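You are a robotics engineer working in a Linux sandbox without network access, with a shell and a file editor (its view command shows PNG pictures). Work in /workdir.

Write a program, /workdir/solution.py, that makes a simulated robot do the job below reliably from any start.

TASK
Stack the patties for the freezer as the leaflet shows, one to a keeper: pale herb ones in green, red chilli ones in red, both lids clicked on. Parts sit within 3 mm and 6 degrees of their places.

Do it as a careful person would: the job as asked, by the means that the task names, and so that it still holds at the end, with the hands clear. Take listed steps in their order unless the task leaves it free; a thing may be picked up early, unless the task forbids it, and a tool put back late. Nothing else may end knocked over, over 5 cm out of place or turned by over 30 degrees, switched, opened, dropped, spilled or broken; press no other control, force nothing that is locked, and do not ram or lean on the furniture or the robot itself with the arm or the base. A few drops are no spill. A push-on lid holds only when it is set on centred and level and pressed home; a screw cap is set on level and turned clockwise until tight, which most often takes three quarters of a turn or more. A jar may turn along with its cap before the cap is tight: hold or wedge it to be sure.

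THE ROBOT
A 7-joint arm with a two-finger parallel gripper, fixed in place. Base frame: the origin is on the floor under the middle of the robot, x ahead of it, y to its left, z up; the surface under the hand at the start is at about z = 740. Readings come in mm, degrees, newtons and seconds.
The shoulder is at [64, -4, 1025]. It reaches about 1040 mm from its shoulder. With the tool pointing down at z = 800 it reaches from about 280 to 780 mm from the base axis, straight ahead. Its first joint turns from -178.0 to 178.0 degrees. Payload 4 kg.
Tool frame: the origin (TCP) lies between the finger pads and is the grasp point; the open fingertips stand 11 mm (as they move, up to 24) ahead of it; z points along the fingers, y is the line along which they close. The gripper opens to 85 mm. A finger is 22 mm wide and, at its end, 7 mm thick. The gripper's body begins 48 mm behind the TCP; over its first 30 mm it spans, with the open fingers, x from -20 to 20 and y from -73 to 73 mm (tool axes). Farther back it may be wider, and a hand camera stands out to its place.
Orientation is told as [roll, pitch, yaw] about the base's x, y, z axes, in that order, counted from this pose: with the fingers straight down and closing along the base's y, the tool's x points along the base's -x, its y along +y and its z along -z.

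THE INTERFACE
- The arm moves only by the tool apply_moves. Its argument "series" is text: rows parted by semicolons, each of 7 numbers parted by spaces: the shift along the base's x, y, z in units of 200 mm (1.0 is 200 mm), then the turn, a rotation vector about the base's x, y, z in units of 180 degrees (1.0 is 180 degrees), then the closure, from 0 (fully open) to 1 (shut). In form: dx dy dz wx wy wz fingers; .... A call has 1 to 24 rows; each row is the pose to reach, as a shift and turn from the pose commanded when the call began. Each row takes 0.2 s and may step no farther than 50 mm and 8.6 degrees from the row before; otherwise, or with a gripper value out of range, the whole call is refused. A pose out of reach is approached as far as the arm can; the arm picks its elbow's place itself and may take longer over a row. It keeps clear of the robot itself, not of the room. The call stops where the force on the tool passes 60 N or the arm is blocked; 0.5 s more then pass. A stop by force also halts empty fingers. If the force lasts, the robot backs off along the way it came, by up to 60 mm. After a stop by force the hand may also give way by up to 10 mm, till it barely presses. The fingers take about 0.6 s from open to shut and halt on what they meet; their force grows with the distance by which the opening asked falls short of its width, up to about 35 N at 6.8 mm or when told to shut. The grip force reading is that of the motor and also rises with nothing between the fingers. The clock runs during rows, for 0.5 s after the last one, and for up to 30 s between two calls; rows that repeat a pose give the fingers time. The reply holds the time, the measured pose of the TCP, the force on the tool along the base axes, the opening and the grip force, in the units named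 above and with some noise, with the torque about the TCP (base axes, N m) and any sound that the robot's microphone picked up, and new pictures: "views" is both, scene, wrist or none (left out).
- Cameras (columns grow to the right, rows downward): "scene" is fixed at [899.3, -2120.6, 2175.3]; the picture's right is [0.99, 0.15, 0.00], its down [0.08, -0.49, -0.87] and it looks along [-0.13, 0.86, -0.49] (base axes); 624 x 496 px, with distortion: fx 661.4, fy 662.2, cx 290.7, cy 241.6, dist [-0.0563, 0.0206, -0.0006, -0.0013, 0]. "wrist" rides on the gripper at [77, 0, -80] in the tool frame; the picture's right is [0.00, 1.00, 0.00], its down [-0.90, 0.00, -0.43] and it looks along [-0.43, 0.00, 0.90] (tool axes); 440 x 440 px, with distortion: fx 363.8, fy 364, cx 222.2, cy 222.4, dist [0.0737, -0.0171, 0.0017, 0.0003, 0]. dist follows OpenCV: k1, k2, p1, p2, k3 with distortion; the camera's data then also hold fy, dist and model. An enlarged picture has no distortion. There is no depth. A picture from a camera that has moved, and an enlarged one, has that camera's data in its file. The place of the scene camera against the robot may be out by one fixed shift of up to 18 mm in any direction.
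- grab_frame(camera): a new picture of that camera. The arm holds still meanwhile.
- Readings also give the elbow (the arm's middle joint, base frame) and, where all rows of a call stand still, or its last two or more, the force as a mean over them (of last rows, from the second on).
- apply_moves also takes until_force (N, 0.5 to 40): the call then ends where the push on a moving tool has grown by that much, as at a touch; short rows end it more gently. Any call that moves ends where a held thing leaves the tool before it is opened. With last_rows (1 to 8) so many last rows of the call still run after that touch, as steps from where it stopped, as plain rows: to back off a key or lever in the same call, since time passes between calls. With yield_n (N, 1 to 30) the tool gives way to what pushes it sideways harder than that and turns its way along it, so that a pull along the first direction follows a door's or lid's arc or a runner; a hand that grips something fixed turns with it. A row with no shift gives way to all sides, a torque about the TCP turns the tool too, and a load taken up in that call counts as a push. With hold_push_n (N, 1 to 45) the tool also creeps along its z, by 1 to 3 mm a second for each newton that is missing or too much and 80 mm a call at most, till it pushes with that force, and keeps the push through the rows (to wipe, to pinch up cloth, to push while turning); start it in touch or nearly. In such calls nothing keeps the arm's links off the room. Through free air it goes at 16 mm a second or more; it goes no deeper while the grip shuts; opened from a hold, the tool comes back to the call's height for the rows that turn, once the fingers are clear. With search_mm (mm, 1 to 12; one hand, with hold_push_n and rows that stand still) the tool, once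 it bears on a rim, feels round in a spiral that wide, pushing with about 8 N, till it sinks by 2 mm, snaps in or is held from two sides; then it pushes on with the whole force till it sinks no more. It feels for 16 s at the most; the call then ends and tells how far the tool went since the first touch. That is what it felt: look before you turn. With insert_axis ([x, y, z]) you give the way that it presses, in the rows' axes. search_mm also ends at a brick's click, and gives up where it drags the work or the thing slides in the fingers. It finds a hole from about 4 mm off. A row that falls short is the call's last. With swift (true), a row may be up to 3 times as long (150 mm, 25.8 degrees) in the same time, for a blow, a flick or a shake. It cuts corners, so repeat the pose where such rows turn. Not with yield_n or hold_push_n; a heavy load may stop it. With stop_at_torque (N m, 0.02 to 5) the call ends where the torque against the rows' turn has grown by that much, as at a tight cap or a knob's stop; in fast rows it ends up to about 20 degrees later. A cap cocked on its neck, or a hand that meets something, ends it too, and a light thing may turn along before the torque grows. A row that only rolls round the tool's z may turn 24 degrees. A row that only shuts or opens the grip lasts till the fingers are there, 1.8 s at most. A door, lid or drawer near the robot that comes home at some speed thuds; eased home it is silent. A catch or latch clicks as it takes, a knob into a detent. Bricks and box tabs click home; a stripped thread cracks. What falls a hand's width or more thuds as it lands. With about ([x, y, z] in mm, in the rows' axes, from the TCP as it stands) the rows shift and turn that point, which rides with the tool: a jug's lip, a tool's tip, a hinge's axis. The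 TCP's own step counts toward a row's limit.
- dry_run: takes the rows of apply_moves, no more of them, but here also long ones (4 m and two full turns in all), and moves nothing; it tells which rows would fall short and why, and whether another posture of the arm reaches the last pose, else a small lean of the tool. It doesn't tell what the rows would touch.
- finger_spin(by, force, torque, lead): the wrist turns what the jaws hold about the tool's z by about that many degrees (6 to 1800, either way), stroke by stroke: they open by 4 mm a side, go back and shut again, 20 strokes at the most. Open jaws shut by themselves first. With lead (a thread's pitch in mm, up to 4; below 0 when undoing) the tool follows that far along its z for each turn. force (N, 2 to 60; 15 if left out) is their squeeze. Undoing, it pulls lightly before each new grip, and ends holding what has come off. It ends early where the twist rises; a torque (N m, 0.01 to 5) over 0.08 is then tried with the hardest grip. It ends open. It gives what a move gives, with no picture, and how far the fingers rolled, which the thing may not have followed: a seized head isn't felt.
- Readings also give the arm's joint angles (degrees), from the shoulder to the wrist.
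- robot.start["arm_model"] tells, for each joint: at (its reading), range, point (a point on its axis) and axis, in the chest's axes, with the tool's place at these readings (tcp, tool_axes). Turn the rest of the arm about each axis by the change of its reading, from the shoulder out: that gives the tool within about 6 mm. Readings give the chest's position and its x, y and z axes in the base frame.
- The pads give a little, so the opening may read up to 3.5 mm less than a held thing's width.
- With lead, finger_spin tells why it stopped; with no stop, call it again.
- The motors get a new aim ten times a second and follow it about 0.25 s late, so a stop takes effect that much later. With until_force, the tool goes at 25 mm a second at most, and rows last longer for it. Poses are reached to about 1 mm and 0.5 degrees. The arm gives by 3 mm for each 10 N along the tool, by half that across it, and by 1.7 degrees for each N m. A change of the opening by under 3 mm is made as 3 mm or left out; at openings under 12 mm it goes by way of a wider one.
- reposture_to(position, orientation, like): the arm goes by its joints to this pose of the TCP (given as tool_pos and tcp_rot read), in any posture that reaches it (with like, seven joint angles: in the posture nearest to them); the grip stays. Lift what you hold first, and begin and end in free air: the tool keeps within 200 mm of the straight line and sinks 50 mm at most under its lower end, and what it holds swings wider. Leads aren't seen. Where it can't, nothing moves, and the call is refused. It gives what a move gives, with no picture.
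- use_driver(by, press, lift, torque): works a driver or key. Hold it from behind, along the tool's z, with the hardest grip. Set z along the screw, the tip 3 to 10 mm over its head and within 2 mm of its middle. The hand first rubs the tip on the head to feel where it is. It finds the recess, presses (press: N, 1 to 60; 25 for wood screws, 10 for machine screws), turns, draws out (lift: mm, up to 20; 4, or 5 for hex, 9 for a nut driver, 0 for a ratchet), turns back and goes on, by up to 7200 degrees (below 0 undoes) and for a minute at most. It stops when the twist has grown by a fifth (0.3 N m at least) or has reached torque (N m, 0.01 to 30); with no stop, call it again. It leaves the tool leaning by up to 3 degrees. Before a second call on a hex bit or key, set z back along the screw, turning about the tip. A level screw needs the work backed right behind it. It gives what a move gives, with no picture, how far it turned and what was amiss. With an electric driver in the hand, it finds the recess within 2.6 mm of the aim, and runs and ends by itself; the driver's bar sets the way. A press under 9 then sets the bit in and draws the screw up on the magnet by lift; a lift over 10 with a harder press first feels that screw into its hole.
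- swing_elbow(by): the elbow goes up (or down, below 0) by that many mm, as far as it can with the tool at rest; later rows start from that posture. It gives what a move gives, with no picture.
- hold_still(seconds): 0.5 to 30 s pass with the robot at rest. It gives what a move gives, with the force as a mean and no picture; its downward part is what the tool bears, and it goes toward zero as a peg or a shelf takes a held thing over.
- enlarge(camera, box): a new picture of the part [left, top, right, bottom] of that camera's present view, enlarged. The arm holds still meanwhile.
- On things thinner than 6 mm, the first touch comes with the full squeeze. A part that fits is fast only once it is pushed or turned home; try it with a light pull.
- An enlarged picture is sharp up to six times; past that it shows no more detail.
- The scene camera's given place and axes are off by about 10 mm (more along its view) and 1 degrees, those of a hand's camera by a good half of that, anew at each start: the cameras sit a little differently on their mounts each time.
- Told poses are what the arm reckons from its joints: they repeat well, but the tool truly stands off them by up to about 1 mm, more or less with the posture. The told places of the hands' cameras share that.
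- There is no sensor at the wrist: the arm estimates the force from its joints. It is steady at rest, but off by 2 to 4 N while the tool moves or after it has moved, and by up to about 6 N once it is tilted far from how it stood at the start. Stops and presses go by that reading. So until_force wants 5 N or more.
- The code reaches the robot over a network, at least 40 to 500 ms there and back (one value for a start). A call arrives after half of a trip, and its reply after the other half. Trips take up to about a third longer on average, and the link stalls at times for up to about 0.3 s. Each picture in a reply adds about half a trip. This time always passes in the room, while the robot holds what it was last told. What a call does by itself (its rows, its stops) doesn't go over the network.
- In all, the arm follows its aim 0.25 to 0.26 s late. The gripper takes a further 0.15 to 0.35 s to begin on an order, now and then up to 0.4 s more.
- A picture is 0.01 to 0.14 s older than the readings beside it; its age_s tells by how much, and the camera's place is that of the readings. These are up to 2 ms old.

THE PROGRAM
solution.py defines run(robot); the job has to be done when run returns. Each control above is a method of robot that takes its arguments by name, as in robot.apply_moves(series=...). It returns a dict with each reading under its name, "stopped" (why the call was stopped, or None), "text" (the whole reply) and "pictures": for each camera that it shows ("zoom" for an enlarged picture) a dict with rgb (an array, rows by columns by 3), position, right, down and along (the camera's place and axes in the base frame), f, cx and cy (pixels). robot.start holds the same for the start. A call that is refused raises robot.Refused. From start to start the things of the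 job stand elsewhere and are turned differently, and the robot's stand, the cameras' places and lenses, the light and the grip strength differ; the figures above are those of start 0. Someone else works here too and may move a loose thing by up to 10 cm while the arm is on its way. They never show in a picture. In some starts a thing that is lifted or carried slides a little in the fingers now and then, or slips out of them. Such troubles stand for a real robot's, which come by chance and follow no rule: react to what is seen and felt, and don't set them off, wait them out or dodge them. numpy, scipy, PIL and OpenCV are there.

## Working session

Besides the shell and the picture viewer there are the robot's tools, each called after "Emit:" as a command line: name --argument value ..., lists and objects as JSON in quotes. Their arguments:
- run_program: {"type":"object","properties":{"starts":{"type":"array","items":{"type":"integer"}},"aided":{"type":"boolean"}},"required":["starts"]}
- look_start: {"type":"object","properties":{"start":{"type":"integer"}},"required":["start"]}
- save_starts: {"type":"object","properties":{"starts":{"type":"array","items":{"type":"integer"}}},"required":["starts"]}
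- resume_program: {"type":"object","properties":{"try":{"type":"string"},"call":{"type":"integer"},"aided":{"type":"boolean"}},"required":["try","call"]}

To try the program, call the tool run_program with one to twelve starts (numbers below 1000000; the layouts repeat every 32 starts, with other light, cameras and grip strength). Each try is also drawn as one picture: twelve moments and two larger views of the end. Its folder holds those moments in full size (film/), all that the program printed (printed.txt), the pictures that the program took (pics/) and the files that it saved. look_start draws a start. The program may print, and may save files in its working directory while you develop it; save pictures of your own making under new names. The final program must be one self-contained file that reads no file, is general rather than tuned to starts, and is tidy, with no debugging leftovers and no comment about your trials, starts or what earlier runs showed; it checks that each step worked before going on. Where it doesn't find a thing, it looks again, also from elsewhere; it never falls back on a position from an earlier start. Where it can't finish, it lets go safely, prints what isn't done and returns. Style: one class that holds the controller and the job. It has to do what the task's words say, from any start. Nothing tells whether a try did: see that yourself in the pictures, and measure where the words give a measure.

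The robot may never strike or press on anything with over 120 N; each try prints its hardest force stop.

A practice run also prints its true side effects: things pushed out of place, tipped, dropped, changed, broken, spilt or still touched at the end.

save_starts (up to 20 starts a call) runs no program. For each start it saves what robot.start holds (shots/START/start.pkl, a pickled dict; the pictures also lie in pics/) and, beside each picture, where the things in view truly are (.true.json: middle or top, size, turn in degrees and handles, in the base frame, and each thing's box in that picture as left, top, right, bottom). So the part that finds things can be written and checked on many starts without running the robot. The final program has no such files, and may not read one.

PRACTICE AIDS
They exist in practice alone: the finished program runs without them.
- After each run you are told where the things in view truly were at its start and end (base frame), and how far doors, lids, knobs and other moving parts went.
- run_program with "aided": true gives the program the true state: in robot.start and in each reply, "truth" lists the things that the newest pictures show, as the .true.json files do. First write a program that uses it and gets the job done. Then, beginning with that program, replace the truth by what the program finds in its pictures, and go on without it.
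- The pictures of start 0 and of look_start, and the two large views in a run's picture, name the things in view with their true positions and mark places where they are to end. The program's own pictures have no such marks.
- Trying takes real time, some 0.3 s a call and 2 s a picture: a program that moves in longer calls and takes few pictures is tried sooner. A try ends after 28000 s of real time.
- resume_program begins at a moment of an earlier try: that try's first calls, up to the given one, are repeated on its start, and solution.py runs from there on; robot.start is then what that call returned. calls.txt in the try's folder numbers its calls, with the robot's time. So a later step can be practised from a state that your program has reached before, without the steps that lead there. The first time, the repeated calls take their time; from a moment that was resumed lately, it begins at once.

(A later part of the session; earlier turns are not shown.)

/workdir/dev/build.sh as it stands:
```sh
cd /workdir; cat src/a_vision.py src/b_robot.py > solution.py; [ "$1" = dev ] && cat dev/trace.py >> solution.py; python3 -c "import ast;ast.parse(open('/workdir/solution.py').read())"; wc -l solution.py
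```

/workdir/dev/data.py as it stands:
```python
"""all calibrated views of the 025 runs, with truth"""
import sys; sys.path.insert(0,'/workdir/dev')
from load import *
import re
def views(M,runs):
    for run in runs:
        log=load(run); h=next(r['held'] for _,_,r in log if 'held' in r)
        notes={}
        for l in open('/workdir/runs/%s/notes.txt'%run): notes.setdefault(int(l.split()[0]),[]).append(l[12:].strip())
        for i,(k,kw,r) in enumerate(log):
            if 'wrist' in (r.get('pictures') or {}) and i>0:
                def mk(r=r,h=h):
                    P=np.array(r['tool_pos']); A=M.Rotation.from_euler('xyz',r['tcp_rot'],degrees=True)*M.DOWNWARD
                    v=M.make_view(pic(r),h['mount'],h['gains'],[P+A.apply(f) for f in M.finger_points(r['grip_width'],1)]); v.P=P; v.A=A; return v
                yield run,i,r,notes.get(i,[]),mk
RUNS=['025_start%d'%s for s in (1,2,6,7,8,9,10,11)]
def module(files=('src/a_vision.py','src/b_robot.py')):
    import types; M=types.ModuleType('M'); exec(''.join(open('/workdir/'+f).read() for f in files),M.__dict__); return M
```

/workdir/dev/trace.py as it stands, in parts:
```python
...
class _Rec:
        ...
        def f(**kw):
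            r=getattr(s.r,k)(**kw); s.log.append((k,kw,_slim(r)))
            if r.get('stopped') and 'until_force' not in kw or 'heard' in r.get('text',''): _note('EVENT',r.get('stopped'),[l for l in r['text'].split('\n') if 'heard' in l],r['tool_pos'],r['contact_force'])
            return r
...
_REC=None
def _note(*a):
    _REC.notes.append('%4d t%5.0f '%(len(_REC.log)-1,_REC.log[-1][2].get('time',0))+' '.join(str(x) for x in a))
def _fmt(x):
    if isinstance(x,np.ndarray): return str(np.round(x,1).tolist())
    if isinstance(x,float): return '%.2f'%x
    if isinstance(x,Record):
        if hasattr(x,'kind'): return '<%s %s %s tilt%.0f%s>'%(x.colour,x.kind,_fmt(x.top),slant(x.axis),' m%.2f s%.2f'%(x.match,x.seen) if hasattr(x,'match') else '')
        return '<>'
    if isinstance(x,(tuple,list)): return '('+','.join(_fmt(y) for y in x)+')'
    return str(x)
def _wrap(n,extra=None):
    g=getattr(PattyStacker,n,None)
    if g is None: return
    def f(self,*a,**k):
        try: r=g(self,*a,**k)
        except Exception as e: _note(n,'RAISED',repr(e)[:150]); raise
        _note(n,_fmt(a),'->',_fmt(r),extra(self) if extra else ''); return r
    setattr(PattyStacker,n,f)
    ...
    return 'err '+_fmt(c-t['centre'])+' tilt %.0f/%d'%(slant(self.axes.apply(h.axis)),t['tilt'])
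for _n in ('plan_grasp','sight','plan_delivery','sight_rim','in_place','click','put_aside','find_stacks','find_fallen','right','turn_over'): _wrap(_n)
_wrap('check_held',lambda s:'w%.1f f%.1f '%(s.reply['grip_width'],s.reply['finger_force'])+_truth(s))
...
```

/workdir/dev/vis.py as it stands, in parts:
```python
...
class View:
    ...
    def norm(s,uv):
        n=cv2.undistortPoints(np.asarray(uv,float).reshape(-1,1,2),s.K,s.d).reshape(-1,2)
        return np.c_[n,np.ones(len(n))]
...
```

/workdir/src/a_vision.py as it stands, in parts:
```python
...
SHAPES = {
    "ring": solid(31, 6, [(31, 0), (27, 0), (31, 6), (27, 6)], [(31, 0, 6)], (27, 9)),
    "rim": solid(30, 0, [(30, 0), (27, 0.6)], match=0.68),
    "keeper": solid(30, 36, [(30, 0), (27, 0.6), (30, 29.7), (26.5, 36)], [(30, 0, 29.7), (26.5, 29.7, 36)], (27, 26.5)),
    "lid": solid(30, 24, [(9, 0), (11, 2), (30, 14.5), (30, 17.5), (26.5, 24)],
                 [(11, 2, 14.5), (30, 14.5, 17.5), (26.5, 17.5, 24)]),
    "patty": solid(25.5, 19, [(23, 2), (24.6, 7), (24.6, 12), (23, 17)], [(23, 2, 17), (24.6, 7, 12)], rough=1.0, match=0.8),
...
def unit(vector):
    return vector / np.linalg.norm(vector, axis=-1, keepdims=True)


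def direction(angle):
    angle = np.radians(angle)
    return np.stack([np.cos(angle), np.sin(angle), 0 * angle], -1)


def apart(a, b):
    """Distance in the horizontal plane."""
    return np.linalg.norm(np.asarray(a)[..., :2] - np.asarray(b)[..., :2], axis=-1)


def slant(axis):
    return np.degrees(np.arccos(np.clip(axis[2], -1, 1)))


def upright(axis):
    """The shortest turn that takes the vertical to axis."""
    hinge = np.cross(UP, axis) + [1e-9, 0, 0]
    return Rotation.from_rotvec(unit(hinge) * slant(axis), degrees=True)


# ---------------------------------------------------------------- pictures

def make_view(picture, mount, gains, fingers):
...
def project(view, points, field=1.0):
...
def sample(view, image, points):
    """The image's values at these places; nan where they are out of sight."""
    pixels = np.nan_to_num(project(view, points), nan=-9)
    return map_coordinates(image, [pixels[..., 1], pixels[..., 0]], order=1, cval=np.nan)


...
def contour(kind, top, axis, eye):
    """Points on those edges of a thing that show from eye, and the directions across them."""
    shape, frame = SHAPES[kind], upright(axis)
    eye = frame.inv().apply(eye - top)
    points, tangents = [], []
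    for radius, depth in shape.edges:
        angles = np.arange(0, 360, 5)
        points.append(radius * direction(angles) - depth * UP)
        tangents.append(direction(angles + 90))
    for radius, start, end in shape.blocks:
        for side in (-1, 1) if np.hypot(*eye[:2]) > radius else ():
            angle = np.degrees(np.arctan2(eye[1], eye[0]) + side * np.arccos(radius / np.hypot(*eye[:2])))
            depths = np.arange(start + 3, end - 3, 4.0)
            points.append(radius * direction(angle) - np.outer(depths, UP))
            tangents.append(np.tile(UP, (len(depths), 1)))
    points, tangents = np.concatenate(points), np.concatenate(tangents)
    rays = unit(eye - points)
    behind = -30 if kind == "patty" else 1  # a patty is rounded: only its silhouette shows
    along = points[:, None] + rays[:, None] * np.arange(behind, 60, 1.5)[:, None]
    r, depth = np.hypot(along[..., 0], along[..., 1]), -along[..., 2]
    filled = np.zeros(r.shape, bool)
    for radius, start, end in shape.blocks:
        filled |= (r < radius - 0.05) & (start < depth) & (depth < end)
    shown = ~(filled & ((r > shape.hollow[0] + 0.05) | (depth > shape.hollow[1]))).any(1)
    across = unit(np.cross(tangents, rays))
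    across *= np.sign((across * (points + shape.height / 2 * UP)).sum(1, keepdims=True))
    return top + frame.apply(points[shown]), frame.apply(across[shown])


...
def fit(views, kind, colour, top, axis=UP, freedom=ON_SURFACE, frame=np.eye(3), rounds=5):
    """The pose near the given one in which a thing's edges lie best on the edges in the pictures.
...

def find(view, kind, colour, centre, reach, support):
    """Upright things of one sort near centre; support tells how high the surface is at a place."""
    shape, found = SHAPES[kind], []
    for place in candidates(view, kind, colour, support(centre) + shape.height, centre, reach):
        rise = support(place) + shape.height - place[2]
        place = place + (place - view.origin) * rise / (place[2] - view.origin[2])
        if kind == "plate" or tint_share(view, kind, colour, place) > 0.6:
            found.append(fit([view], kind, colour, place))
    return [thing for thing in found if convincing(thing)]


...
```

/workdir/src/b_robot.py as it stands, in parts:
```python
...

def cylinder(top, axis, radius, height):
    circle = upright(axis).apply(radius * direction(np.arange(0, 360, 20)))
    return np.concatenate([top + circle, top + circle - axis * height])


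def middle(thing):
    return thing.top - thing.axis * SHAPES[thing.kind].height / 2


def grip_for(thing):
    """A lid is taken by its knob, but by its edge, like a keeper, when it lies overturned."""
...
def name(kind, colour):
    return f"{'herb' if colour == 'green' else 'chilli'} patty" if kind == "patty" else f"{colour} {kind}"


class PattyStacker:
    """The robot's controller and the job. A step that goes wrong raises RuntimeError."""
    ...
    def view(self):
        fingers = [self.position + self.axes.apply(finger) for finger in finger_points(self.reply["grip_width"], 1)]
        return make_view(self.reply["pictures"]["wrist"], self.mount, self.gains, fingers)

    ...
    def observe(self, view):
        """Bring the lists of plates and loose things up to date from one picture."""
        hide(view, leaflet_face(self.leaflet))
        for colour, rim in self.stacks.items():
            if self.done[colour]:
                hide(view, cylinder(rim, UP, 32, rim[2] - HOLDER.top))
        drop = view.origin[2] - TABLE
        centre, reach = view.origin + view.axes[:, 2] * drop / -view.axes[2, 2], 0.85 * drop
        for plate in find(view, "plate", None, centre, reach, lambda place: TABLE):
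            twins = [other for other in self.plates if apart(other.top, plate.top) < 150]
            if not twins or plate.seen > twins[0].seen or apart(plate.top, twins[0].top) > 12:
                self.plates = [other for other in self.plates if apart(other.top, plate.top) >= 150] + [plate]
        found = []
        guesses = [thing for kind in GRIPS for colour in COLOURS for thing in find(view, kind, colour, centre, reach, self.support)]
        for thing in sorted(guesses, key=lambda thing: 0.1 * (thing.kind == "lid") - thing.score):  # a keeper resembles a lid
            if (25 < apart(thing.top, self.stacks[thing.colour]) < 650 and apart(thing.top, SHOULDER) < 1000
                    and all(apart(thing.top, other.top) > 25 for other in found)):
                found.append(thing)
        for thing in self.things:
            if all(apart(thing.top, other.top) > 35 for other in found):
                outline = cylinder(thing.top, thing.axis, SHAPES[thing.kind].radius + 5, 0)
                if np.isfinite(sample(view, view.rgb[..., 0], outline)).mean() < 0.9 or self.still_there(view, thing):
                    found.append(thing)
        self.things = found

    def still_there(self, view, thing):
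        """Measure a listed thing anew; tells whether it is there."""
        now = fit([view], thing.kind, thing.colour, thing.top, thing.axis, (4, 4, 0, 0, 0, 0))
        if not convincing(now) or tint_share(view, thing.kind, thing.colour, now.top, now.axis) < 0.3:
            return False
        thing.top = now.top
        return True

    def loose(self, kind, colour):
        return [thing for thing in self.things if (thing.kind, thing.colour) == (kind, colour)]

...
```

View /tmp/s.png

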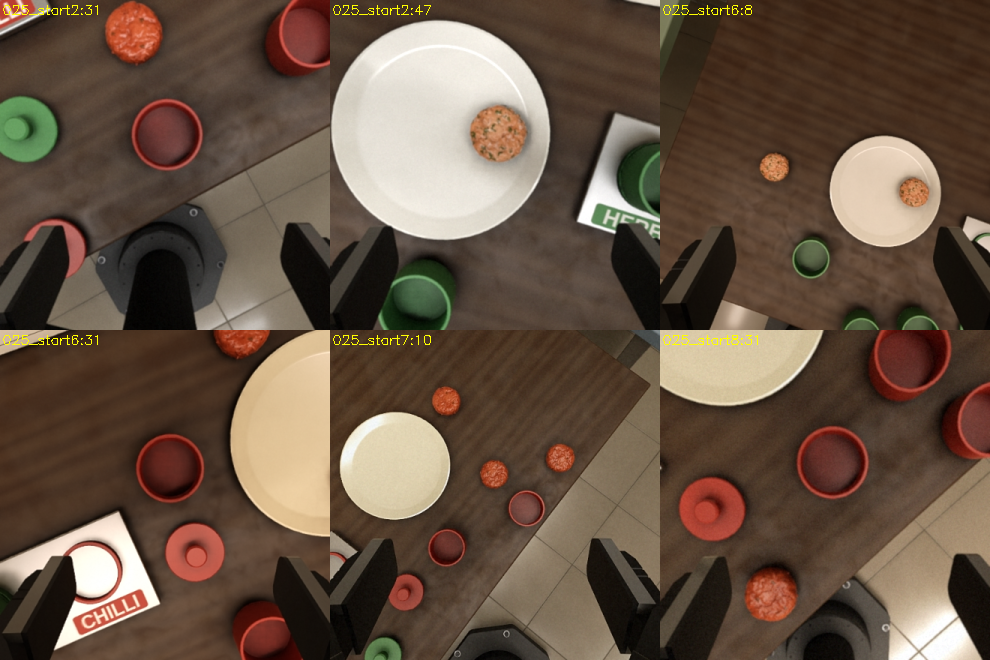

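```bash
cd /workdir && python3 - <<'EOF'
a=open('src/a_vision.py').read(); b=open('src/b_robot.py').read()
def sub(s,x,y):
    assert s.count(x)==1,(s.count(x),x); return s.replace(x,y)
a=sub(a,'angles = np.arange(0, 360, 5)','angles = np.linspace(0, 360, int(min(2.4 * radius, 90)), endpoint=False)')
a=sub(a,'''def find(view, kind''','''def in_full_view(view, thing):
    shape = SHAPES[thing.kind]
    outline = cylinder(thing.top + 5 * thing.axis, thing.axis, shape.radius + 5, shape.height + 5)
    return np.isfinite(sample(view, view.rgb[..., 0], outline)).mean() > 0.9


def find(view, kind''')
cyl='''def cylinder(top, axis, radius, height):
    circle = upright(axis).apply(radius * direction(np.arange(0, 360, 20)))
    return np.concatenate([top + circle, top + circle - axis * height])


def middle(thing):
    return thing.top - thing.axis * SHAPES[thing.kind].height / 2


'''
b=sub(b,cyl,'')
a=sub(a,'# ---------------------------------------------------------------- pictures\n',cyl+'# ---------------------------------------------------------------- pictures\n')
b=sub(b,'''                    and all(apart(thing.top, other.top) > 25 for other in found)):
                found.append(thing)
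''','''                    and all(apart(thing.top, other.top) > 25 for other in found) and in_full_view(view, thing)):
                found.append(thing)
''')
b=sub(b,'''                outline = cylinder(thing.top, thing.axis, SHAPES[thing.kind].radius + 5, 0)
                if np.isfinite(sample(view, view.rgb[..., 0], outline)).mean() < 0.9 or self.still_there(view, thing):
''','''                if not in_full_view(view, thing) or self.still_there(view, thing):
''')
open('src/a_vision.py','w').write(a); open('src/b_robot.py','w').write(b)
EOF
cd dev && time OMP_NUM_THREADS=1 python3 t15.py && python3 t15r.py | head -24
```

```text
keeper 153 err [0.05, 0.31, 1.04, 2.04, 2.49] match [0.66, 0.75, 0.99, 1.0, 1.0] t [0.44, 0.8]
patty 143 err [0.1, 0.39, 1.1, 2.39, 3.13] match [0.99, 1.0, 1.0, 1.0, 1.0] t [0.63, 0.8]
lid 55 err [0.39, 0.55, 1.11, 2.09, 2.32] match [0.79, 0.8, 0.89, 0.97, 1.0] t [0.38, 0.77]
FP 9
   start2 15 lid green 283 0.69 [133. 350. 764.]
   start6 10 lid red 87 0.75 [732. 253. 764.]
   start9 6 lid green 258 0.72 [388. 379. 776.]
   start9 7 keeper red 253 0.79 [225. 402. 776.]
   start9 9 lid green 262 0.76 [393. 382. 776.]
   start11 6 lid green 100 0.69 [493. 339. 776.]
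   start11 7 lid green 219 0.8 [282. 426. 764.]
   start11 15 lid green 213 0.68 [287. 421. 764.]
   start11 120 lid green 319 0.7 [236. 517. 764.]
MISS 0
rim 50 183 none 0 moved [0.02, 0.12, 0.53, 1.52, 2.53] match [0.71, 0.83, 0.97, 0.99, 1.0] seen [0.53, 0.67] tint [0.88, 0.96]
rim 130 84 none 0 moved [0.02, 0.06, 0.29, 1.06, 1.77] match [0.69, 0.72, 0.78, 0.99, 1.0] seen [1.0, 1.0] tint [0.62, 0.62]
place keeper 53 true: [[0.78, 0.31, 0.08, 1.0], [0.99, 2.3, 3.26, 1.0]]
  held 0 122 ratio still [1.0, 1.02, 1.03] slid [1.03, 1.9, 2.31] [1.65, 1.83, 2.3] |x| [0.31, 0.82, 1.47] match [0.83, 0.92] tint [0.9, 0.96]
  held 1 105 ratio still [0.99, 1.03, 1.33] slid [1.0, 1.58, 2.06] [1.35, 1.58, 2.11] |x| [0.25, 0.85, 1.92] match [0.82, 0.85] tint [0.96, 0.96]
place patty 49 true: [[0.8, 0.34, 1.0, 0.58], [1.0, 3.61, 1.0, 1.0]]
  held 0 99 ratio still [1.03, 1.09, 1.12] slid [0.96, 1.08, 1.37] [1.24, 2.26, 3.16] |x| [0.6, 1.39, 1.81] match [0.79, 0.86] tint [0.08, 0.46]
  held 1 102 ratio still [1.04, 1.25, 1.62] slid [0.99, 1.1, 1.4] [1.09, 1.23, 2.86] |x| [0.63, 2.67, 3.8] match [0.68, 0.74] tint [0.04, 0.43]
place lid 10 true: [[0.84, 0.45, 0.13, 1.0], [0.92, 1.47, 0.64, 1.0]]
  held 0 76 ratio still [1.02, 1.06, 1.1] slid [1.0, 1.01, 2.62] [1.76, 2.05, 2.39] |x| [0.52, 1.52, 1.77] match [0.85, 0.86] tint [0.82, 0.89]
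real	1m47.232s
user	3m28.929s
sys	0m3.251s
```

```bash
cd /workdir && python3 - <<'EOF'
a=open('src/a_vision.py').read()
def sub(s,x,y):
    assert s.count(x)==1,(s.count(x),x); return s.replace(x,y)
a=sub(a,'(26.5, 17.5, 24)]),','(26.5, 17.5, 24)], match=0.78),')
open('src/a_vision.py','w').write(a)
t=open('dev/trace.py').read()
t=sub(t,"for _n in ('plan_grasp','sight','plan_delivery','sight_rim','in_place','click','put_aside','find_stacks','find_fallen','right','turn_over'): _wrap(_n)",
"""for _n in ('plan_grasp','plan_delivery','sight_rim','in_place','click','find_stacks','stand_on_table','clear_hand','centre_patty','arrived','pick'): _wrap(_n)
def _near(self,t):
    T=[x for x in self.reply.get('truth') or [] if x['name']==name(t.kind,t.colour)]
    if not T: return ''
    x=min(T,key=lambda x:np.linalg.norm(middle(t)-x['centre'])); return 'err %s tilt %.0f/%s'%(_fmt(middle(t)-x['centre']),slant(t.axis),x.get('tilt'))
_ap=PattyStacker.approach
def _ap2(self,*a):
    t=_ap(self,*a); _note('approach',_fmt(t),_near(self,t)); return t
PattyStacker.approach=_ap2
_st=PattyStacker.still_there
def _st2(self,v,t):
    r=_st(self,v,t)
    if not r: _note('not there',_fmt(t))
    return r
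PattyStacker.still_there=_st2
_se=PattyStacker.search
def _se2(self,*a):
    n=len(_REC.log); _se(self,*a)
    if len(_REC.log)>n: _note('search',a,'calls',len(_REC.log)-n,' '.join(_fmt(t) for t in self.loose(*a)))
PattyStacker.search=_se2
_ex=PattyStacker.examine
def _ex2(self,*a):
    n=len(self.things); _ex(self,*a); _note('examine',_fmt(a),' '.join(_fmt(t)+_near(self,t) for t in self.things[n:]))
PattyStacker.examine=_ex2
import builtins as _b
def print(*a): _b.print(*a); _note('PRINT',*a)""")
open('dev/trace.py','w').write(t)
EOF
sh dev/build.sh dev
```

```text
1236 solution.py
```

Emit:
run_program --starts '[0,1,2,3]' --aided true

```text
start 0: the program ran to its end; ended at 617 s after 271 calls; force stops 0; side effects: none; picture: runs/026_start0/film.png
truly, at the start (base frame, mm): keeper holder middle [601.0, 324.0, 749.0], turned -133.0 degrees; green keeper middle [338.0, 328.0, 758.0], turned 135.0 degrees; herb patty middle [473.0, 662.0, 749.0], turned 123.0 degrees; green keeper middle [348.0, 218.0, 758.0], turned 43.0 degrees; herb patty middle [264.0, 604.0, 749.0], turned -171.0 degrees; green keeper middle [197.0, 451.0, 758.0], turned -16.0 degrees; herb patty middle [428.0, 351.0, 749.0], turned 115.0 degrees; red keeper middle [553.0, 59.0, 758.0], turned 141.0 degrees; chilli patty middle [902.0, 182.0, 749.0], turned 114.0 degrees; red keeper middle [621.0, -38.0, 758.0], turned 14.0 degrees; chilli patty middle [814.0, -72.0, 749.0], turned -174.0 degrees; red keeper middle [708.0, -108.0, 758.0], turned -156.0 degrees; chilli patty middle [618.0, 180.0, 749.0], turned 158.0 degrees; green lid middle [518.0, 160.0, 752.0], turned 45.0 degrees; red lid middle [448.0, 118.0, 752.0], turned 139.0 degrees; patty plate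 middle [412.0, 471.0, 747.0], turned 138.0 degrees
truly, at the end (base frame, mm): keeper holder middle [601.0, 324.0, 749.0], turned -133.0 degrees; green keeper middle [645.0, 359.0, 770.0], turned 82.0 degrees; green keeper middle [645.0, 358.0, 800.0], turned 4.0 degrees; green keeper middle [645.0, 358.0, 830.0], turned -101.0 degrees; red keeper middle [570.0, 279.0, 770.0], turned 158.0 degrees; red keeper middle [569.0, 280.0, 800.0], turned 45.0 degrees; red keeper middle [570.0, 280.0, 830.0], turned -117.0 degrees; green lid middle [645.0, 358.0, 854.0], turned 23.0 degrees; red lid middle [570.0, 280.0, 854.0], turned 150.0 degrees; leaflet middle [744.0, 519.0, 873.0], turned -43.0 degrees; patty plate middle [412.0, 471.0, 747.0], turned 138.0 degrees; patty plate middle [771.0, 120.0, 747.0], turned 135.0 degrees
green keeper: it does not sit properly
Both stacks are filled and closed.

start 1: the program ran to its end; ended at 588 s after 265 calls; force stops 0; side effects: none; picture: runs/026_start1/film.png
truly, at the start (base frame, mm): keeper holder middle [529.0, 294.0, 749.0], turned -37.0 degrees; green keeper middle [308.0, 323.0, 758.0], turned -121.0 degrees; herb patty middle [282.0, 418.0, 749.0], turned 49.0 degrees; green keeper middle [571.0, 446.0, 758.0], turned 35.0 degrees; herb patty middle [442.0, 518.0, 754.0], turned -156.0 degrees; green keeper middle [154.0, 545.0, 758.0], turned -178.0 degrees; herb patty middle [380.0, 407.0, 749.0], turned 163.0 degrees; red keeper middle [590.0, 63.0, 758.0], turned -16.0 degrees; chilli patty middle [928.0, 235.0, 749.0], turned -72.0 degrees; red keeper middle [642.0, 373.0, 758.0], turned -136.0 degrees; chilli patty middle [786.0, 119.0, 754.0], turned -130.0 degrees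; red keeper middle [749.0, -89.0, 758.0], turned 110.0 degrees; chilli patty middle [746.0, 189.0, 754.0], turned -95.0 degrees; green lid middle [385.0, 213.0, 752.0], turned 136.0 degrees; red lid middle [483.0, 169.0, 752.0], turned 27.0 degrees; patty plate middle [400.0, 543.0, 747.0], turned 134.0 degrees
truly, at the end (base frame, mm): keeper holder middle [529.0, 294.0, 749.0], turned -37.0 degrees; green keeper middle [491.0, 333.0, 800.0], turned -134.0 degrees; green keeper middle [490.0, 333.0, 770.0], turned 31.0 degrees; green keeper middle [491.0, 333.0, 830.0], turned 139.0 degrees; red keeper middle [578.0, 268.0, 800.0], turned 5.0 degrees; red keeper middle [577.0, 267.0, 770.0], turned -141.0 degrees; red keeper middle [578.0, 269.0, 830.0], turned 146.0 degrees; green lid middle [491.0, 333.0, 854.0], turned 139.0 degrees; red lid middle [578.0, 269.0, 854.0], turned 50.0 degrees; patty plate middle [763.0, 143.0, 747.0], turned 125.0 degrees; leaflet middle [790.0, 506.0, 873.0], turned -36.0 degrees; patty plate middle [400.0, 543.0, 747.0], turned 134.0 degrees
Both stacks are filled and closed.

start 2: the program ran to its end; ended at 610 s after 266 calls; force stops 0; side effects: none; picture: runs/026_start2/film.png
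truly, at the start (base frame, mm): keeper holder middle [470.0, 351.0, 749.0], turned -48.0 degrees; green keeper middle [233.0, 305.0, 758.0], turned 111.0 degrees; herb patty middle [122.0, 504.0, 749.0], turned -54.0 degrees; green keeper middle [205.0, 407.0, 758.0], turned 127.0 degrees; herb patty middle [339.0, 499.0, 754.0], turned -155.0 degrees; green keeper middle [128.0, 348.0, 758.0], turned -135.0 degrees; herb patty middle [410.0, 691.0, 749.0], turned 87.0 degrees; red keeper middle [425.0, 111.0, 758.0], turned -89.0 degrees; chilli patty middle [504.0, 164.0, 749.0], turned 46.0 degrees; red keeper middle [539.0, 19.0, 758.0], turned -9.0 degrees; chilli patty middle [798.0, 210.0, 749.0], turned 112.0 degrees; chilli patty middle [745.0, -13.0, 749.0], turned 161.0 degrees; green lid middle [393.0, 239.0, 752.0], turned -124.0 degrees; red lid middle [289.0, 184.0, 752.0], turned 154.0 degrees; patty plate middle [297.0, 523.0, 747.0], turned 135.0 degrees
truly, at the end (base frame, mm): keeper holder middle [470.0, 351.0, 749.0], turned -48.0 degrees; green keeper middle [439.0, 397.0, 770.0], turned 96.0 degrees; green keeper middle [440.0, 398.0, 800.0], turned 102.0 degrees; green keeper middle [440.0, 398.0, 830.0], turned -168.0 degrees; red keeper middle [513.0, 315.0, 770.0], turned -70.0 degrees; red keeper middle [514.0, 316.0, 800.0], turned 23.0 degrees; red keeper middle [514.0, 316.0, 830.0], turned -134.0 degrees; green lid middle [440.0, 398.0, 854.0], turned -79.0 degrees; red lid middle [514.0, 316.0, 854.0], turned 150.0 degrees; leaflet middle [700.0, 485.0, 873.0], turned -42.0 degrees; patty plate middle [665.0, 156.0, 747.0], turned 135.0 degrees; patty plate middle [297.0, 523.0, 747.0], turned 135.0 degrees
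Both stacks are filled and closed.

start 3: the program ran to its end; ended at 960 s after 379 calls; force stops 0; side effects: none; picture: runs/026_start3/film.png
truly, at the start (base frame, mm): keeper holder middle [493.0, -50.0, 749.0], turned -90.0 degrees; green keeper middle [375.0, 11.0, 758.0], turned 151.0 degrees; herb patty middle [342.0, 155.0, 749.0], turned 176.0 degrees; green keeper middle [602.0, 39.0, 758.0], turned 3.0 degrees; herb patty middle [568.0, 379.0, 749.0], turned 85.0 degrees; green keeper middle [342.0, 313.0, 758.0], turned 151.0 degrees; herb patty middle [656.0, 237.0, 749.0], turned -156.0 degrees; red keeper middle [358.0, -189.0, 758.0], turned -126.0 degrees; red keeper middle [329.0, -291.0, 758.0], turned 94.0 degrees; chilli patty middle [597.0, -46.0, 749.0], turned -16.0 degrees; red keeper middle [382.0, -376.0, 758.0], turned 101.0 degrees; green lid middle [328.0, -81.0, 752.0], turned 98.0 degrees; red lid middle [613.0, -165.0, 752.0], turned 172.0 degrees; patty plate middle [530.0, 210.0, 747.0], turned 90.0 degrees
truly, at the end (base frame, mm): keeper holder middle [493.0, -50.0, 749.0], turned -90.0 degrees; green keeper middle [501.0, 6.0, 800.0], turned 149.0 degrees; green keeper middle [501.0, 6.0, 770.0], turned -1.0 degrees; herb patty middle [502.0, 6.0, 831.0], turned 50.0 degrees; green keeper middle [502.0, 6.0, 830.0], turned 102.0 degrees; red keeper middle [501.0, -105.0, 770.0], turned -107.0 degrees; red keeper middle [501.0, -105.0, 800.0], turned 128.0 degrees; red keeper middle [502.0, -104.0, 830.0], turned 137.0 degrees; chilli patty middle [503.0, -103.0, 831.0], turned -115.0 degrees; green lid middle [328.0, -81.0, 752.0], turned 98.0 degrees; red lid middle [613.0, -165.0,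 752.0], turned 172.0 degrees; patty plate middle [530.0, 210.0, 747.0], turned 90.0 degrees; leaflet middle [798.0, -63.0, 873.0], turned -84.0 degrees
green lid: it could not be approached
green lid: it could not be approached
green lid: it could not be approached
green lid: it could not be approached
green lid: it could not be approached
green lid: it could not be approached
green lid: it could not be approached
green lid: it could not be approached
green lid: it could not be approached
green lid: it could not be approached
Stopped: gave up on the green lid. Not stacked: green lid, red lid.
```

```bash
cd /workdir/runs && cut -c1-230 026_start3/notes.txt | grep -v "plan_delivery\|sight_rim\|check_held" | head -120
```

```text
  14 t   56 calibrate ([498.9, -50.3, 758.0],((<>,<green ring [500.4, 4.9, 733.4] tilt0 m1.00 s1.00>),(<>,<red ring [500.1, -104.7, 734.2] tilt0 m1.00 s1.00>),(<>,<green ring [499.4, 4.8, 757.1] tilt0 m1.00 s0.96>),(<>,<red ring [
  14 t   56 survey () -> None <None plate [529.6, -310.7, 753.0] tilt0 m1.00 s1.00> <None plate [530.1, 208.9, 753.0] tilt0 m1.00 s1.00> <red keeper [380.5, -376.2, 776.0] tilt0 m0.77 s1.00> <red patty [595.8, -46.2, 759.0] tilt0 
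  15 t   72 plan_grasp (<green keeper [601.9, 38.0, 776.0] tilt0 m1.00 s1.00>) -> (0,0) 
  19 t   81 approach <green keeper [602.0, 38.5, 776.0] tilt0 m1.00 s1.00> err [0.0, -0.5, -0.0] tilt 0/0
  22 t   86 pick (keeper,green) -> False 
  28 t   99 seat () -> None depth -5.9
  30 t  102 in_place (<>,keeper,green) -> True 
  30 t  102 add (keeper,green) -> None elbow [278.8, 39.0, 1382.0] joints [12, 32, 16, 104, -12, 46, 11]
  31 t  106 plan_grasp (<red keeper [357.1, -188.9, 776.0] tilt0 m0.98 s1.00>) -> (0,0) 
  35 t  116 approach <red keeper [357.3, -188.6, 776.0] tilt0 m0.98 s1.00> err [-0.7, 0.4, -0.0] tilt 0/0
  38 t  120 pick (keeper,red) -> False 
  44 t  133 seat () -> None depth -6.1
  46 t  137 in_place (<>,keeper,red) -> True 
  46 t  137 add (keeper,red) -> None elbow [293.0, -1.1, 1375.1] joints [1, 33, 22, 102, -16, 47, 14]
  47 t  141 plan_grasp (<green patty [342.0, 154.4, 759.0] tilt0 m1.00 s1.00>) -> (0,0) 
  51 t  149 approach <green patty [341.5, 154.6, 759.0] tilt0 m1.00 s1.00> err [-0.5, -0.4, 0.5] tilt 0/0
  62 t  164 grip_softly () -> None asked 49.40 f0.9
  64 t  167 pick (patty,green) -> False 
  72 t  182 in_place (<>,patty,green) -> True 
  72 t  182 add (patty,green) -> None elbow [266.0, 35.9, 1389.9] joints [12, 30, 16, 102, -10, 50, 10]
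  73 t  185 plan_grasp (<red patty [596.8, -45.9, 759.0] tilt0 m1.00 s1.00>) -> (0,0) 
  77 t  194 approach <red patty [597.2, -45.8, 759.0] tilt0 m1.00 s1.00> err [0.2, 0.2, 0.5] tilt 0/0
  79 t  197 grip_softly () -> None asked 49.40 f0.9
  81 t  200 pick (patty,red) -> False 
  89 t  216 in_place (<>,patty,red) -> True 
  89 t  216 add (patty,red) -> None elbow [281.1, -3.8, 1382.9] joints [0, 31, 21, 100, -13, 52, 12]
  90 t  219 plan_grasp (<green keeper [374.8, 10.8, 776.0] tilt0 m0.96 s1.00>) -> (0,0) 
  94 t  228 approach <green keeper [374.8, 11.2, 776.0] tilt0 m0.96 s1.00> err [-0.2, 0.2, -0.0] tilt 0/0
  97 t  233 pick (keeper,green) -> False 
 103 t  245 seat () -> None depth -5.9
 105 t  249 in_place (<>,keeper,green) -> True 
 105 t  249 add (keeper,green) -> None elbow [260.0, 36.0, 1393.1] joints [12, 29, 16, 102, -10, 50, 9]
 106 t  253 plan_grasp (<red keeper [328.8, -290.5, 776.0] tilt0 m1.00 s1.00>) -> (0,0) 
 110 t  262 approach <red keeper [328.7, -290.2, 776.0] tilt0 m1.00 s1.00> err [-0.3, 0.8, -0.0] tilt 0/0
 113 t  267 pick (keeper,red) -> False 
 119 t  280 seat () -> None depth -5.9
 121 t  283 in_place (<>,keeper,red) -> True 
 121 t  283 add (keeper,red) -> None elbow [277.2, 0.0, 1385.0] joints [2, 31, 22, 100, -14, 52, 13]
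 122 t  288 plan_grasp (<green patty [655.6, 236.4, 759.0] tilt0 m1.00 s1.00>) -> (0,0) 
 126 t  297 approach <green patty [655.6, 236.5, 759.0] tilt0 m1.00 s1.00> err [-0.4, -0.5, 0.5] tilt 0/0
 128 t  299 grip_softly () -> None asked 49.40 f1.4
 130 t  302 pick (patty,green) -> False 
 138 t  318 in_place (<>,patty,green) -> True 
 138 t  318 add (patty,green) -> None elbow [248.1, 40.9, 1399.0] joints [14, 27, 19, 100, -11, 54, 10]
 139 t  323 plan_grasp (<red patty [288.0, -413.0, 759.0] tilt0 m1.00 s1.00>) -> (0,0) 
 143 t  332 approach <red patty [288.2, -412.6, 759.0] tilt0 m1.00 s1.00> err [0.2, 0.4, 0.5] tilt 0/0
 145 t  335 grip_softly () -> None asked 49.40 f1.6
 147 t  338 pick (patty,red) -> False 
 156 t  356 in_place (<>,patty,red) -> True 
 156 t  356 add (patty,red) -> None elbow [265.0, 4.0, 1392.9] joints [3, 29, 24, 98, -14, 56, 13]
 157 t  362 plan_grasp (<green keeper [342.0, 312.5, 776.0] tilt0 m1.00 s1.00>) -> (0,0) 
 161 t  371 approach <green keeper [342.1, 312.2, 776.0] tilt0 m1.00 s1.00> err [0.1, -0.8, -0.0] tilt 0/0
 164 t  375 pick (keeper,green) -> False 
 170 t  389 seat () -> None depth -5.1
 172 t  392 in_place (<>,keeper,green) -> True 
 172 t  392 add (keeper,green) -> None elbow [246.1, 36.1, 1401.0] joints [13, 26, 17, 98, -9, 58, 8]
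 173 t  397 plan_grasp (<red keeper [381.5, -376.3, 776.0] tilt0 m1.00 s1.00>) -> (0,0) 
 177 t  406 approach <red keeper [381.5, -376.0, 776.0] tilt0 m1.00 s1.00> err [-0.5, -0.0, -0.0] tilt 0/0
 180 t  410 pick (keeper,red) -> False 
 186 t  425 seat () -> None depth -6.1
 188 t  428 in_place (<>,keeper,red) -> True 
 188 t  428 add (keeper,red) -> None elbow [260.0, 0.2, 1394.9] joints [2, 28, 22, 98, -12, 56, 12]
 190 t  435 plan_grasp (<green patty [568.1, 377.7, 759.0] tilt0 m1.00 s1.00>) -> (0,0) 
 194 t  444 approach <green patty [567.9, 378.0, 759.0] tilt0 m1.00 s1.00> err [-0.1, -1.0, 0.5] tilt 0/0
 196 t  446 grip_softly () -> None asked 49.40 f2.0
 198 t  449 pick (patty,green) -> False 
 207 t  469 in_place (<>,patty,green) -> True 
 207 t  469 add (patty,green) -> None elbow [233.1, 35.0, 1406.8] joints [13, 24, 18, 98, -9, 59, 8]
 209 t  476 plan_grasp (<red patty [395.4, -489.0, 759.0] tilt0 m1.00 s1.00>) -> (0,0) 
 213 t  484 approach <red patty [395.4, -488.4, 759.0] tilt0 m1.00 s1.00> err [-0.6, 0.6, 0.5] tilt 0/0
 215 t  487 grip_softly () -> None asked 49.40 f1.5
 217 t  490 pick (patty,red) -> False 
 226 t  509 in_place (<>,patty,red) -> True 
 226 t  509 add (patty,red) -> None elbow [252.1, 0.8, 1399.1] joints [2, 27, 23, 95, -12, 61, 12]
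 227 t  513 plan_grasp (<green lid [439.1, 0.9, 776.0] tilt0 m0.67 s1.00>) -> (0,18) 
 229 t  519 plan_grasp (<green lid [439.1, 0.9, 776.0] tilt0 m0.67 s1.00>) -> (0,18) 
 231 t  526 plan_grasp (<green lid [439.1, 0.9, 776.0] tilt0 m0.67 s1.00>) -> (0,18) 
 233 t  532 plan_grasp (<green lid [439.1, 0.9, 776.0] tilt0 m0.67 s1.00>) -> (0,18) 
 235 t  538 plan_grasp (<green lid [439.1, 0.9, 776.0] tilt0 m0.67 s1.00>) -> (0,18) 
 237 t  545 plan_grasp (<green lid [439.1, 0.9, 776.0] tilt0 m0.67 s1.00>) -> (0,18) 
 238 t  548 pick RAISED RuntimeError('it could not be approached')
 238 t  548 PRINT green lid: it could not be approached
 240 t  551 clear_hand () -> None 
 241 t  554 in_place (<>,lid,green) -> False 
 241 t  554 arrived (lid,green) -> False 
 242 t  557 plan_grasp (<green lid [439.1, 0.9, 776.0] tilt0 m0.67 s1.00>) -> (0,18) 
 244 t  563 plan_grasp (<green lid [439.1, 0.9, 776.0] tilt0 m0.67 s1.00>) -> (0,18) 
 246 t  570 plan_grasp (<green lid [439.1, 0.9, 776.0] tilt0 m0.67 s1.00>) -> (0,18) 
 248 t  576 plan_grasp (<green lid [439.1, 0.9, 776.0] tilt0 m0.67 s1.00>) -> (0,18) 
 250 t  582 plan_grasp (<green lid [439.1, 0.9, 776.0] tilt0 m0.67 s1.00>) -> (0,18) 
 252 t  589 plan_grasp (<green lid [439.1, 0.9, 776.0] tilt0 m0.67 s1.00>) -> (0,18) 
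 253 t  593 pick RAISED RuntimeError('it could not be approached')
 253 t  593 PRINT green lid: it could not be approached
 255 t  596 clear_hand () -> None 
 256 t  598 in_place (<>,lid,green) -> False 
 256 t  598 arrived (lid,green) -> False 
 257 t  601 plan_grasp (<green lid [439.1, 0.9, 776.0] tilt0 m0.67 s1.00>) -> (0,18) 
 259 t  608 plan_grasp (<green lid [439.1, 0.9, 776.0] tilt0 m0.67 s1.00>) -> (0,18) 
 261 t  614 plan_grasp (<green lid [439.1, 0.9, 776.0] tilt0 m0.67 s1.00>) -> (0,18) 
 263 t  620 plan_grasp (<green lid [439.1, 0.9, 776.0] tilt0 m0.67 s1.00>) -> (0,18) 
 265 t  626 plan_grasp (<green lid [439.1, 0.9, 776.0] tilt0 m0.67 s1.00>) -> (0,18) 
 267 t  633 plan_grasp (<green lid [439.1, 0.9, 776.0] tilt0 m0.67 s1.00>) -> (0,18) 
 268 t  636 pick RAISED RuntimeError('it could not be approached')
 268 t  636 PRINT green lid: it could not be approached
 270 t  640 clear_hand () -> None 
 271 t  642 in_place (<>,lid,green) -> False 
 271 t  642 arrived (lid,green) -> False 
 272 t  645 plan_grasp (<green lid [439.1, 0.9, 776.0] tilt0 m0.67 s1.00>) -> (0,18) 
 274 t  651 plan_grasp (<green lid [439.1, 0.9, 776.0] tilt0 m0.67 s1.00>) -> (0,18) 
 276 t  658 plan_grasp (<green lid [439.1, 0.9, 776.0] tilt0 m0.67 s1.00>) -> (0,18) 
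 278 t  664 plan_grasp (<green lid [439.1, 0.9, 776.0] tilt0 m0.67 s1.00>) -> (0,18) 
 280 t  671 plan_grasp (<green lid [439.1, 0.9, 776.0] tilt0 m0.67 s1.00>) -> (0,18) 
 282 t  677 plan_grasp (<green lid [439.1, 0.9, 776.0] tilt0 m0.67 s1.00>) -> (0,18) 
 283 t  681 pick RAISED RuntimeError('it could not be approached')
 283 t  681 PRINT green lid: it could not be approached
 285 t  684 clear_hand () -> None 
 286 t  686 in_place (<>,lid,green) -> False 
 286 t  686 arrived (lid,green) -> False 
 287 t  689 plan_grasp (<green lid [439.1, 0.9, 776.0] tilt0 m0.67 s1.00>) -> (0,18) 
 289 t  696 plan_grasp (<green lid [439.1, 0.9, 776.0] tilt0 m0.67 s1.00>) -> (0,18) 
```

```bash
cd /workdir/runs && grep -h -B8 -A8 "PRINT green keeper" 026_start0/notes.txt | cut -c1-200; grep "not there\|search\|examine\|EVENT\|RAISED" 026_start[012]/notes.txt | cut -c1-220
```

```text
  22 t   86 pick (keeper,green) -> False 
  22 t   86 plan_delivery ([644.6, 359.9, 758.0]) -> (-34,0) 
  23 t   90 check_held (<>) -> False w59.6 f20.1 err [-0.7, 0.2, 0.2] tilt 0/0
  23 t   90 sight_rim (<>,green,50) -> 0.32 
  24 t   93 check_held (<>) -> False w59.6 f20.3 err [0.1, -0.0, 0.4] tilt 0/0
  28 t  101 check_held (<>) -> False w59.6 f20.2 err [-0.5, 0.5, -0.0] tilt 0/0
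  28 t  101 seat () -> None depth -6.0
  30 t  104 in_place (<>,keeper,green) -> False 
  30 t  104 PRINT green keeper: it does not sit properly
  32 t  107 clear_hand () -> None 
  33 t  110 in_place (<>,keeper,green) -> True 
  33 t  110 arrived (keeper,green) -> True 
  33 t  110 add (keeper,green) -> None elbow [319.1, 119.1, 1333.8] joints [26, 43, -10, 85, 11, 34, -9]
  34 t  115 plan_grasp (<red keeper [553.2, 59.9, 776.0] tilt0 m1.00 s1.00>) -> (0,0) 
  38 t  124 approach <red keeper [553.2, 59.8, 776.0] tilt0 m1.00 s1.00> err [0.2, 0.8, -0.0] tilt 0/0
  41 t  128 check_held (<>) -> False w59.9 f20.0 err [-0.2, 0.4, 0.5] tilt 0/0
  41 t  128 pick (keeper,red) -> False 
026_start0/notes.txt: 154 t  371 not there <green keeper [196.3, 451.3, 776.0] tilt0 m1.00 s1.00>
026_start0/notes.txt: 247 t  571 EVENT None ['heard: snap'] [645.1, 360.1, 878.0] [-5.1, -1.9, 23.3]
026_start0/notes.txt: 267 t  611 EVENT None ['heard: snap'] [570.8, 281.8, 876.8] [-3.2, -2.4, 13.3]
026_start1/notes.txt: 202 t  467 not there <red patty [928.0, 236.1, 759.0] tilt0 m1.00 s1.00>
026_start1/notes.txt: 239 t  541 EVENT None ['heard: snap'] [492.0, 334.3, 876.6] [-4.1, -0.6, 19.7]
026_start1/notes.txt: 261 t  582 EVENT None ['heard: snap'] [579.9, 269.0, 876.4] [-2.2, -3.5, 22.4]
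026_start2/notes.txt: 241 t  563 EVENT None ['heard: snap'] [441.5, 399.9, 877.3] [-3.0, -2.9, 13.7]
026_start2/notes.txt: 262 t  604 EVENT None ['heard: snap'] [515.5, 317.6, 876.5] [-4.9, -3.3, 18.9]
```

```bash
cd /workdir/dev && cat >> data.py <<'EOF'
def view_at(M,run,i):
    for _,j,r,notes,mk in views(M,[run]):
        if j==i: return mk(),r
def draw(M,v,things,name='/tmp/s.png',k=2):
    im=cv2.resize(v.raw[...,::-1].copy(),None,fx=k,fy=k,interpolation=cv2.INTER_CUBIC)
    for t in things:
        p,_=M.contour(t.kind,t.top,t.axis,v.origin)
        for q in M.project(v,p):
            if np.isfinite(q[0]): cv2.circle(im,(int((q[0]+.5)*k),int((q[1]+.5)*k)),1,(0,255,255),-1)
    if name: cv2.imwrite(name,im)
    return im
EOF
python3 - <<'EOF'
from data import *
M=module(); v,r=view_at(M,'026_start0',30)
top=np.array([644.6,359.9,788]); f=M.fit([v],'keeper','green',top,M.UP,(4,4,6,8,8,0)); print(f,M.slant(f.axis)); g=M.fit([v],'keeper','green',top); print(g)
a=draw(M,v,[f],None)
v,r=view_at(M,'026_start3',227); b=draw(M,v,[M.Record(kind='lid',top=np.array([439.1,0.9,776]),axis=M.UP)],None)
cv2.imwrite('/tmp/s.png',cv2.resize(np.hstack([a,b]),None,fx=.75,fy=.75,interpolation=cv2.INTER_AREA))
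EOF
```

```text
namespace(kind='keeper', colour='green', top=array([644.66925993, 360.29091646, 788.32573472]), axis=array([-0.00346338, -0.00450712,  0.99998385]), distance=np.float64(166.10202007310582), score=np.float32(0.5215153), seen=np.float64(1.0), match=np.float64(0.8352272727272727), ray=array([ -3.8307927 ,   9.23766837, 165.80069838])) 0.32567734589766056
namespace(kind='keeper', colour='green', top=array([644.5348226 , 360.39655603, 787.99999983]), axis=array([ 2.64863678e-10, -3.46815884e-10,  1.00000000e+00]), distance=np.float64(166.4553934642918), score=np.float32(0.5202782), seen=np.float64(1.0), match=np.float64(0.8238636363636364), ray=array([ -3.93547332,   9.22315217, 166.15307258]))
```

View /tmp/s.png

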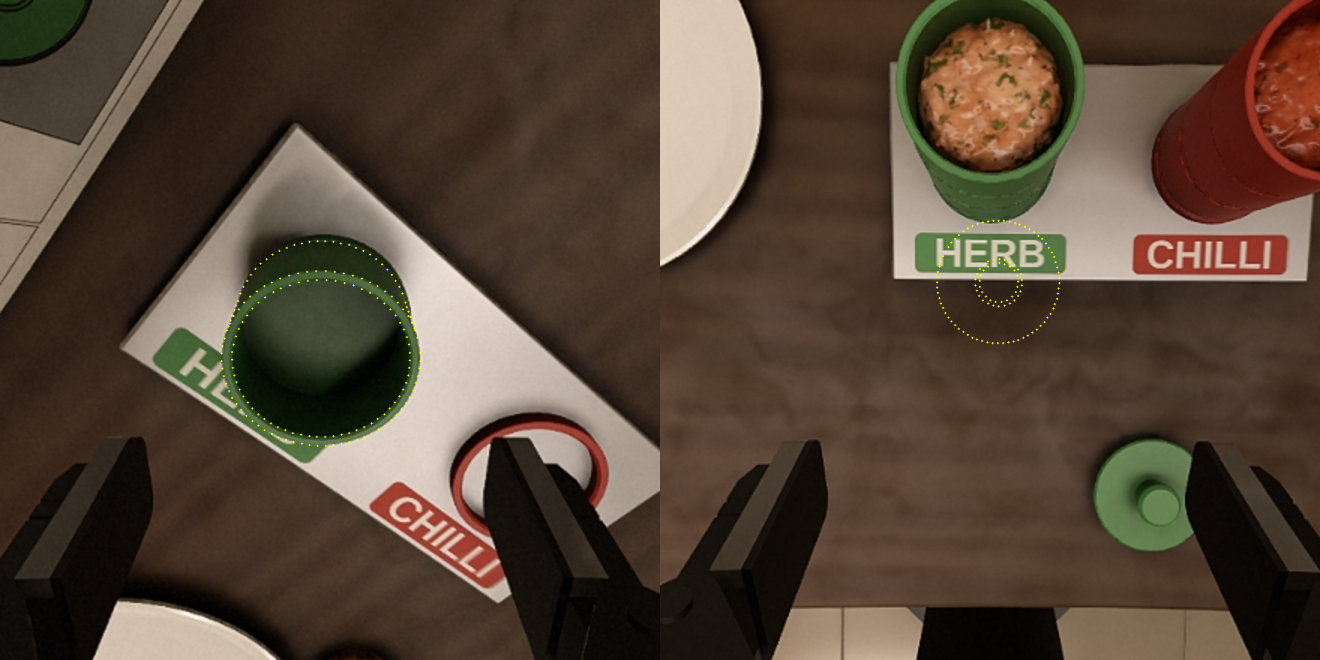

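```bash
cd /workdir/dev && cat > t17.py <<'EOF'
from data import *
import warnings; warnings.simplefilter('ignore')
M=module(); out=[]
for run,i,r,notes,mk in views(M,['026_start%d'%s for s in range(4)]+RUNS):
    for n in notes:
        m=re.match(r'in_place \(<>,(keeper),(\w+)',n)
        if m:
            T=[t for t in r['truth'] if t['name']==M.name(m[1],m[2])]; v=mk()
            T=[t for t in T if M.apart(t['centre'],v.P)<25 and t['centre'][2]>768]
            if not T: continue
            t=max(T,key=lambda t:t['centre'][2]); top=np.array(t['centre'])+[0,0,18]
            row=[]
            for k in ('keeper','rim'):
                for d in ([0,0,0],[.7,-.8,0],[-1,.5,0],[1,1,-5]):
                    f=M.fit([v],k,m[2],top+d,M.UP,(4,4,6,8,8,0)); row.append([f.top[2]-top[2],M.slant(f.axis),f.match,M.apart(f.top,top)])
            out.append(row)
a=np.array(out); print(len(a)); np.set_printoptions(precision=2,suppress=True,linewidth=150)
for j in range(8): print(j,np.percentile(a[:,j],(0,5,50,95,100),axis=0).T.round(2).tolist())
EOF
OMP_NUM_THREADS=1 python3 t17.py
```

```text
68
0 [[-0.6, -0.35, 0.61, 2.43, 3.02], [0.03, 0.11, 0.63, 2.24, 7.24], [0.78, 0.79, 0.87, 0.93, 0.96], [0.11, 0.34, 0.92, 1.78, 2.11]]
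1 [[-0.6, -0.39, 0.69, 2.51, 3.02], [0.04, 0.14, 0.54, 2.35, 3.09], [0.78, 0.8, 0.87, 0.93, 0.98], [0.19, 0.25, 0.87, 1.82, 2.06]]
2 [[-1.18, -0.46, 0.89, 2.45, 3.5], [0.06, 0.15, 0.54, 3.04, 3.94], [0.79, 0.8, 0.87, 0.92, 0.99], [0.2, 0.3, 0.84, 1.78, 2.1]]
3 [[-2.66, -1.92, 0.25, 1.89, 2.29], [0.11, 0.18, 0.65, 4.23, 5.36], [0.74, 0.77, 0.87, 0.94, 0.96], [0.14, 0.31, 0.84, 1.71, 2.15]]
4 [[-1.14, -0.32, 0.64, 2.19, 2.75], [0.01, 0.2, 0.66, 2.0, 7.24], [0.84, 0.86, 0.94, 0.98, 0.99], [0.14, 0.29, 0.93, 1.73, 2.11]]
5 [[-0.69, -0.41, 0.62, 2.12, 2.46], [0.08, 0.13, 0.62, 1.74, 2.91], [0.84, 0.87, 0.94, 0.98, 0.99], [0.14, 0.29, 0.89, 1.7, 2.02]]
6 [[-0.87, -0.56, 0.55, 1.85, 2.37], [0.04, 0.18, 0.63, 1.93, 3.64], [0.83, 0.87, 0.94, 0.98, 0.99], [0.15, 0.36, 0.84, 1.67, 2.12]]
7 [[-1.53, -0.87, 0.19, 1.45, 1.89], [0.06, 0.14, 0.65, 2.69, 3.97], [0.83, 0.87, 0.94, 0.98, 0.99], [0.16, 0.3, 0.88, 2.04, 2.33]]
```

```bash
cd /workdir/dev && cat > t17.py <<'EOF'
from data import *
import warnings; warnings.simplefilter('ignore')
from multiprocessing import Pool
M=module()
def job(run):
  out=[]
  for run,i,r,notes,mk in views(M,[run]):
    for n in notes:
        m=re.match(r'in_place \(<>,(keeper|lid),(\w+)',n)
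        if m:
            T=[t for t in r['truth'] if t['name']==M.name(m[1],m[2])]; v=mk()
            T=[t for t in T if M.apart(t['centre'],v.P)<25 and t['centre'][2]>768]
            if not T: continue
            t=max(T,key=lambda t:t['centre'][2]); top=np.array(t['centre'])+[0,0,t['size'][2]/2]
            row=[]
            for d,ax in (([0,0,0],M.UP),([.7,-.8,0],M.UP),([1,1,-6],M.UP),([0,0,-3],M.unit(np.array([.1,0,1]))),([0,0,-3],M.unit(np.array([0,.1,1])))):
                a,b=(M.fit([v],m[1],m[2],top+d,ax,fr) for fr in ((2.5,2.5,1.5,0,0,0),(4,4,6,8,8,0))); row.append([b.score/a.score,a.match,a.top[2]-top[2]-d[2]])
            out.append((m[1],row))
  return out
out=sum(Pool(2).map(job,['026_start%d'%s for s in range(4)]+RUNS),[])
for k in ('keeper','lid'):
    a=np.array([x[1] for x in out if x[0]==k]); print(k,len(a))
    for j in range(5): print(j,np.percentile(a[:,j],(0,5,50,95,100),axis=0).T.round(2).tolist())
EOF
OMP_NUM_THREADS=1 python3 t17.py
```

```text
keeper 68
0 [[0.95, 0.97, 1.0, 1.05, 1.15], [0.77, 0.79, 0.86, 0.94, 0.98], [-0.85, -0.46, 0.48, 1.25, 1.57]]
1 [[0.97, 0.98, 1.0, 1.06, 1.14], [0.76, 0.79, 0.86, 0.93, 0.99], [-0.8, -0.41, 0.48, 1.25, 1.69]]
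2 [[1.14, 1.3, 1.64, 1.93, 2.05], [0.48, 0.48, 0.61, 0.69, 0.73], [-0.93, -0.29, 0.56, 1.28, 1.67]]
3 [[1.01, 1.09, 1.41, 1.58, 1.65], [0.6, 0.66, 0.76, 0.85, 0.98], [-1.15, -0.5, 1.18, 2.14, 3.42]]
4 [[1.01, 1.18, 1.43, 1.58, 1.69], [0.53, 0.63, 0.75, 0.83, 0.97], [-1.09, -0.58, 1.13, 2.22, 3.77]]
lid 16
0 [[0.99, 0.99, 1.01, 1.04, 1.04], [0.81, 0.83, 0.88, 0.93, 0.93], [-1.02, -0.97, -0.38, 0.16, 0.31]]
1 [[0.99, 0.99, 1.01, 1.05, 1.07], [0.82, 0.83, 0.89, 0.93, 0.94], [-1.14, -1.12, -0.3, 0.15, 0.2]]
2 [[1.01, 1.02, 1.06, 2.69, 2.75], [0.37, 0.42, 0.88, 0.92, 0.93], [-0.66, -0.64, 2.03, 2.91, 3.12]]
3 [[1.17, 1.18, 1.3, 1.36, 1.36], [0.7, 0.7, 0.74, 0.8, 0.83], [-1.22, -0.84, 0.31, 0.89, 0.9]]
4 [[1.22, 1.23, 1.31, 1.4, 1.43], [0.69, 0.71, 0.75, 0.81, 0.81], [-0.8, -0.8, 0.01, 1.06, 1.25]]
```

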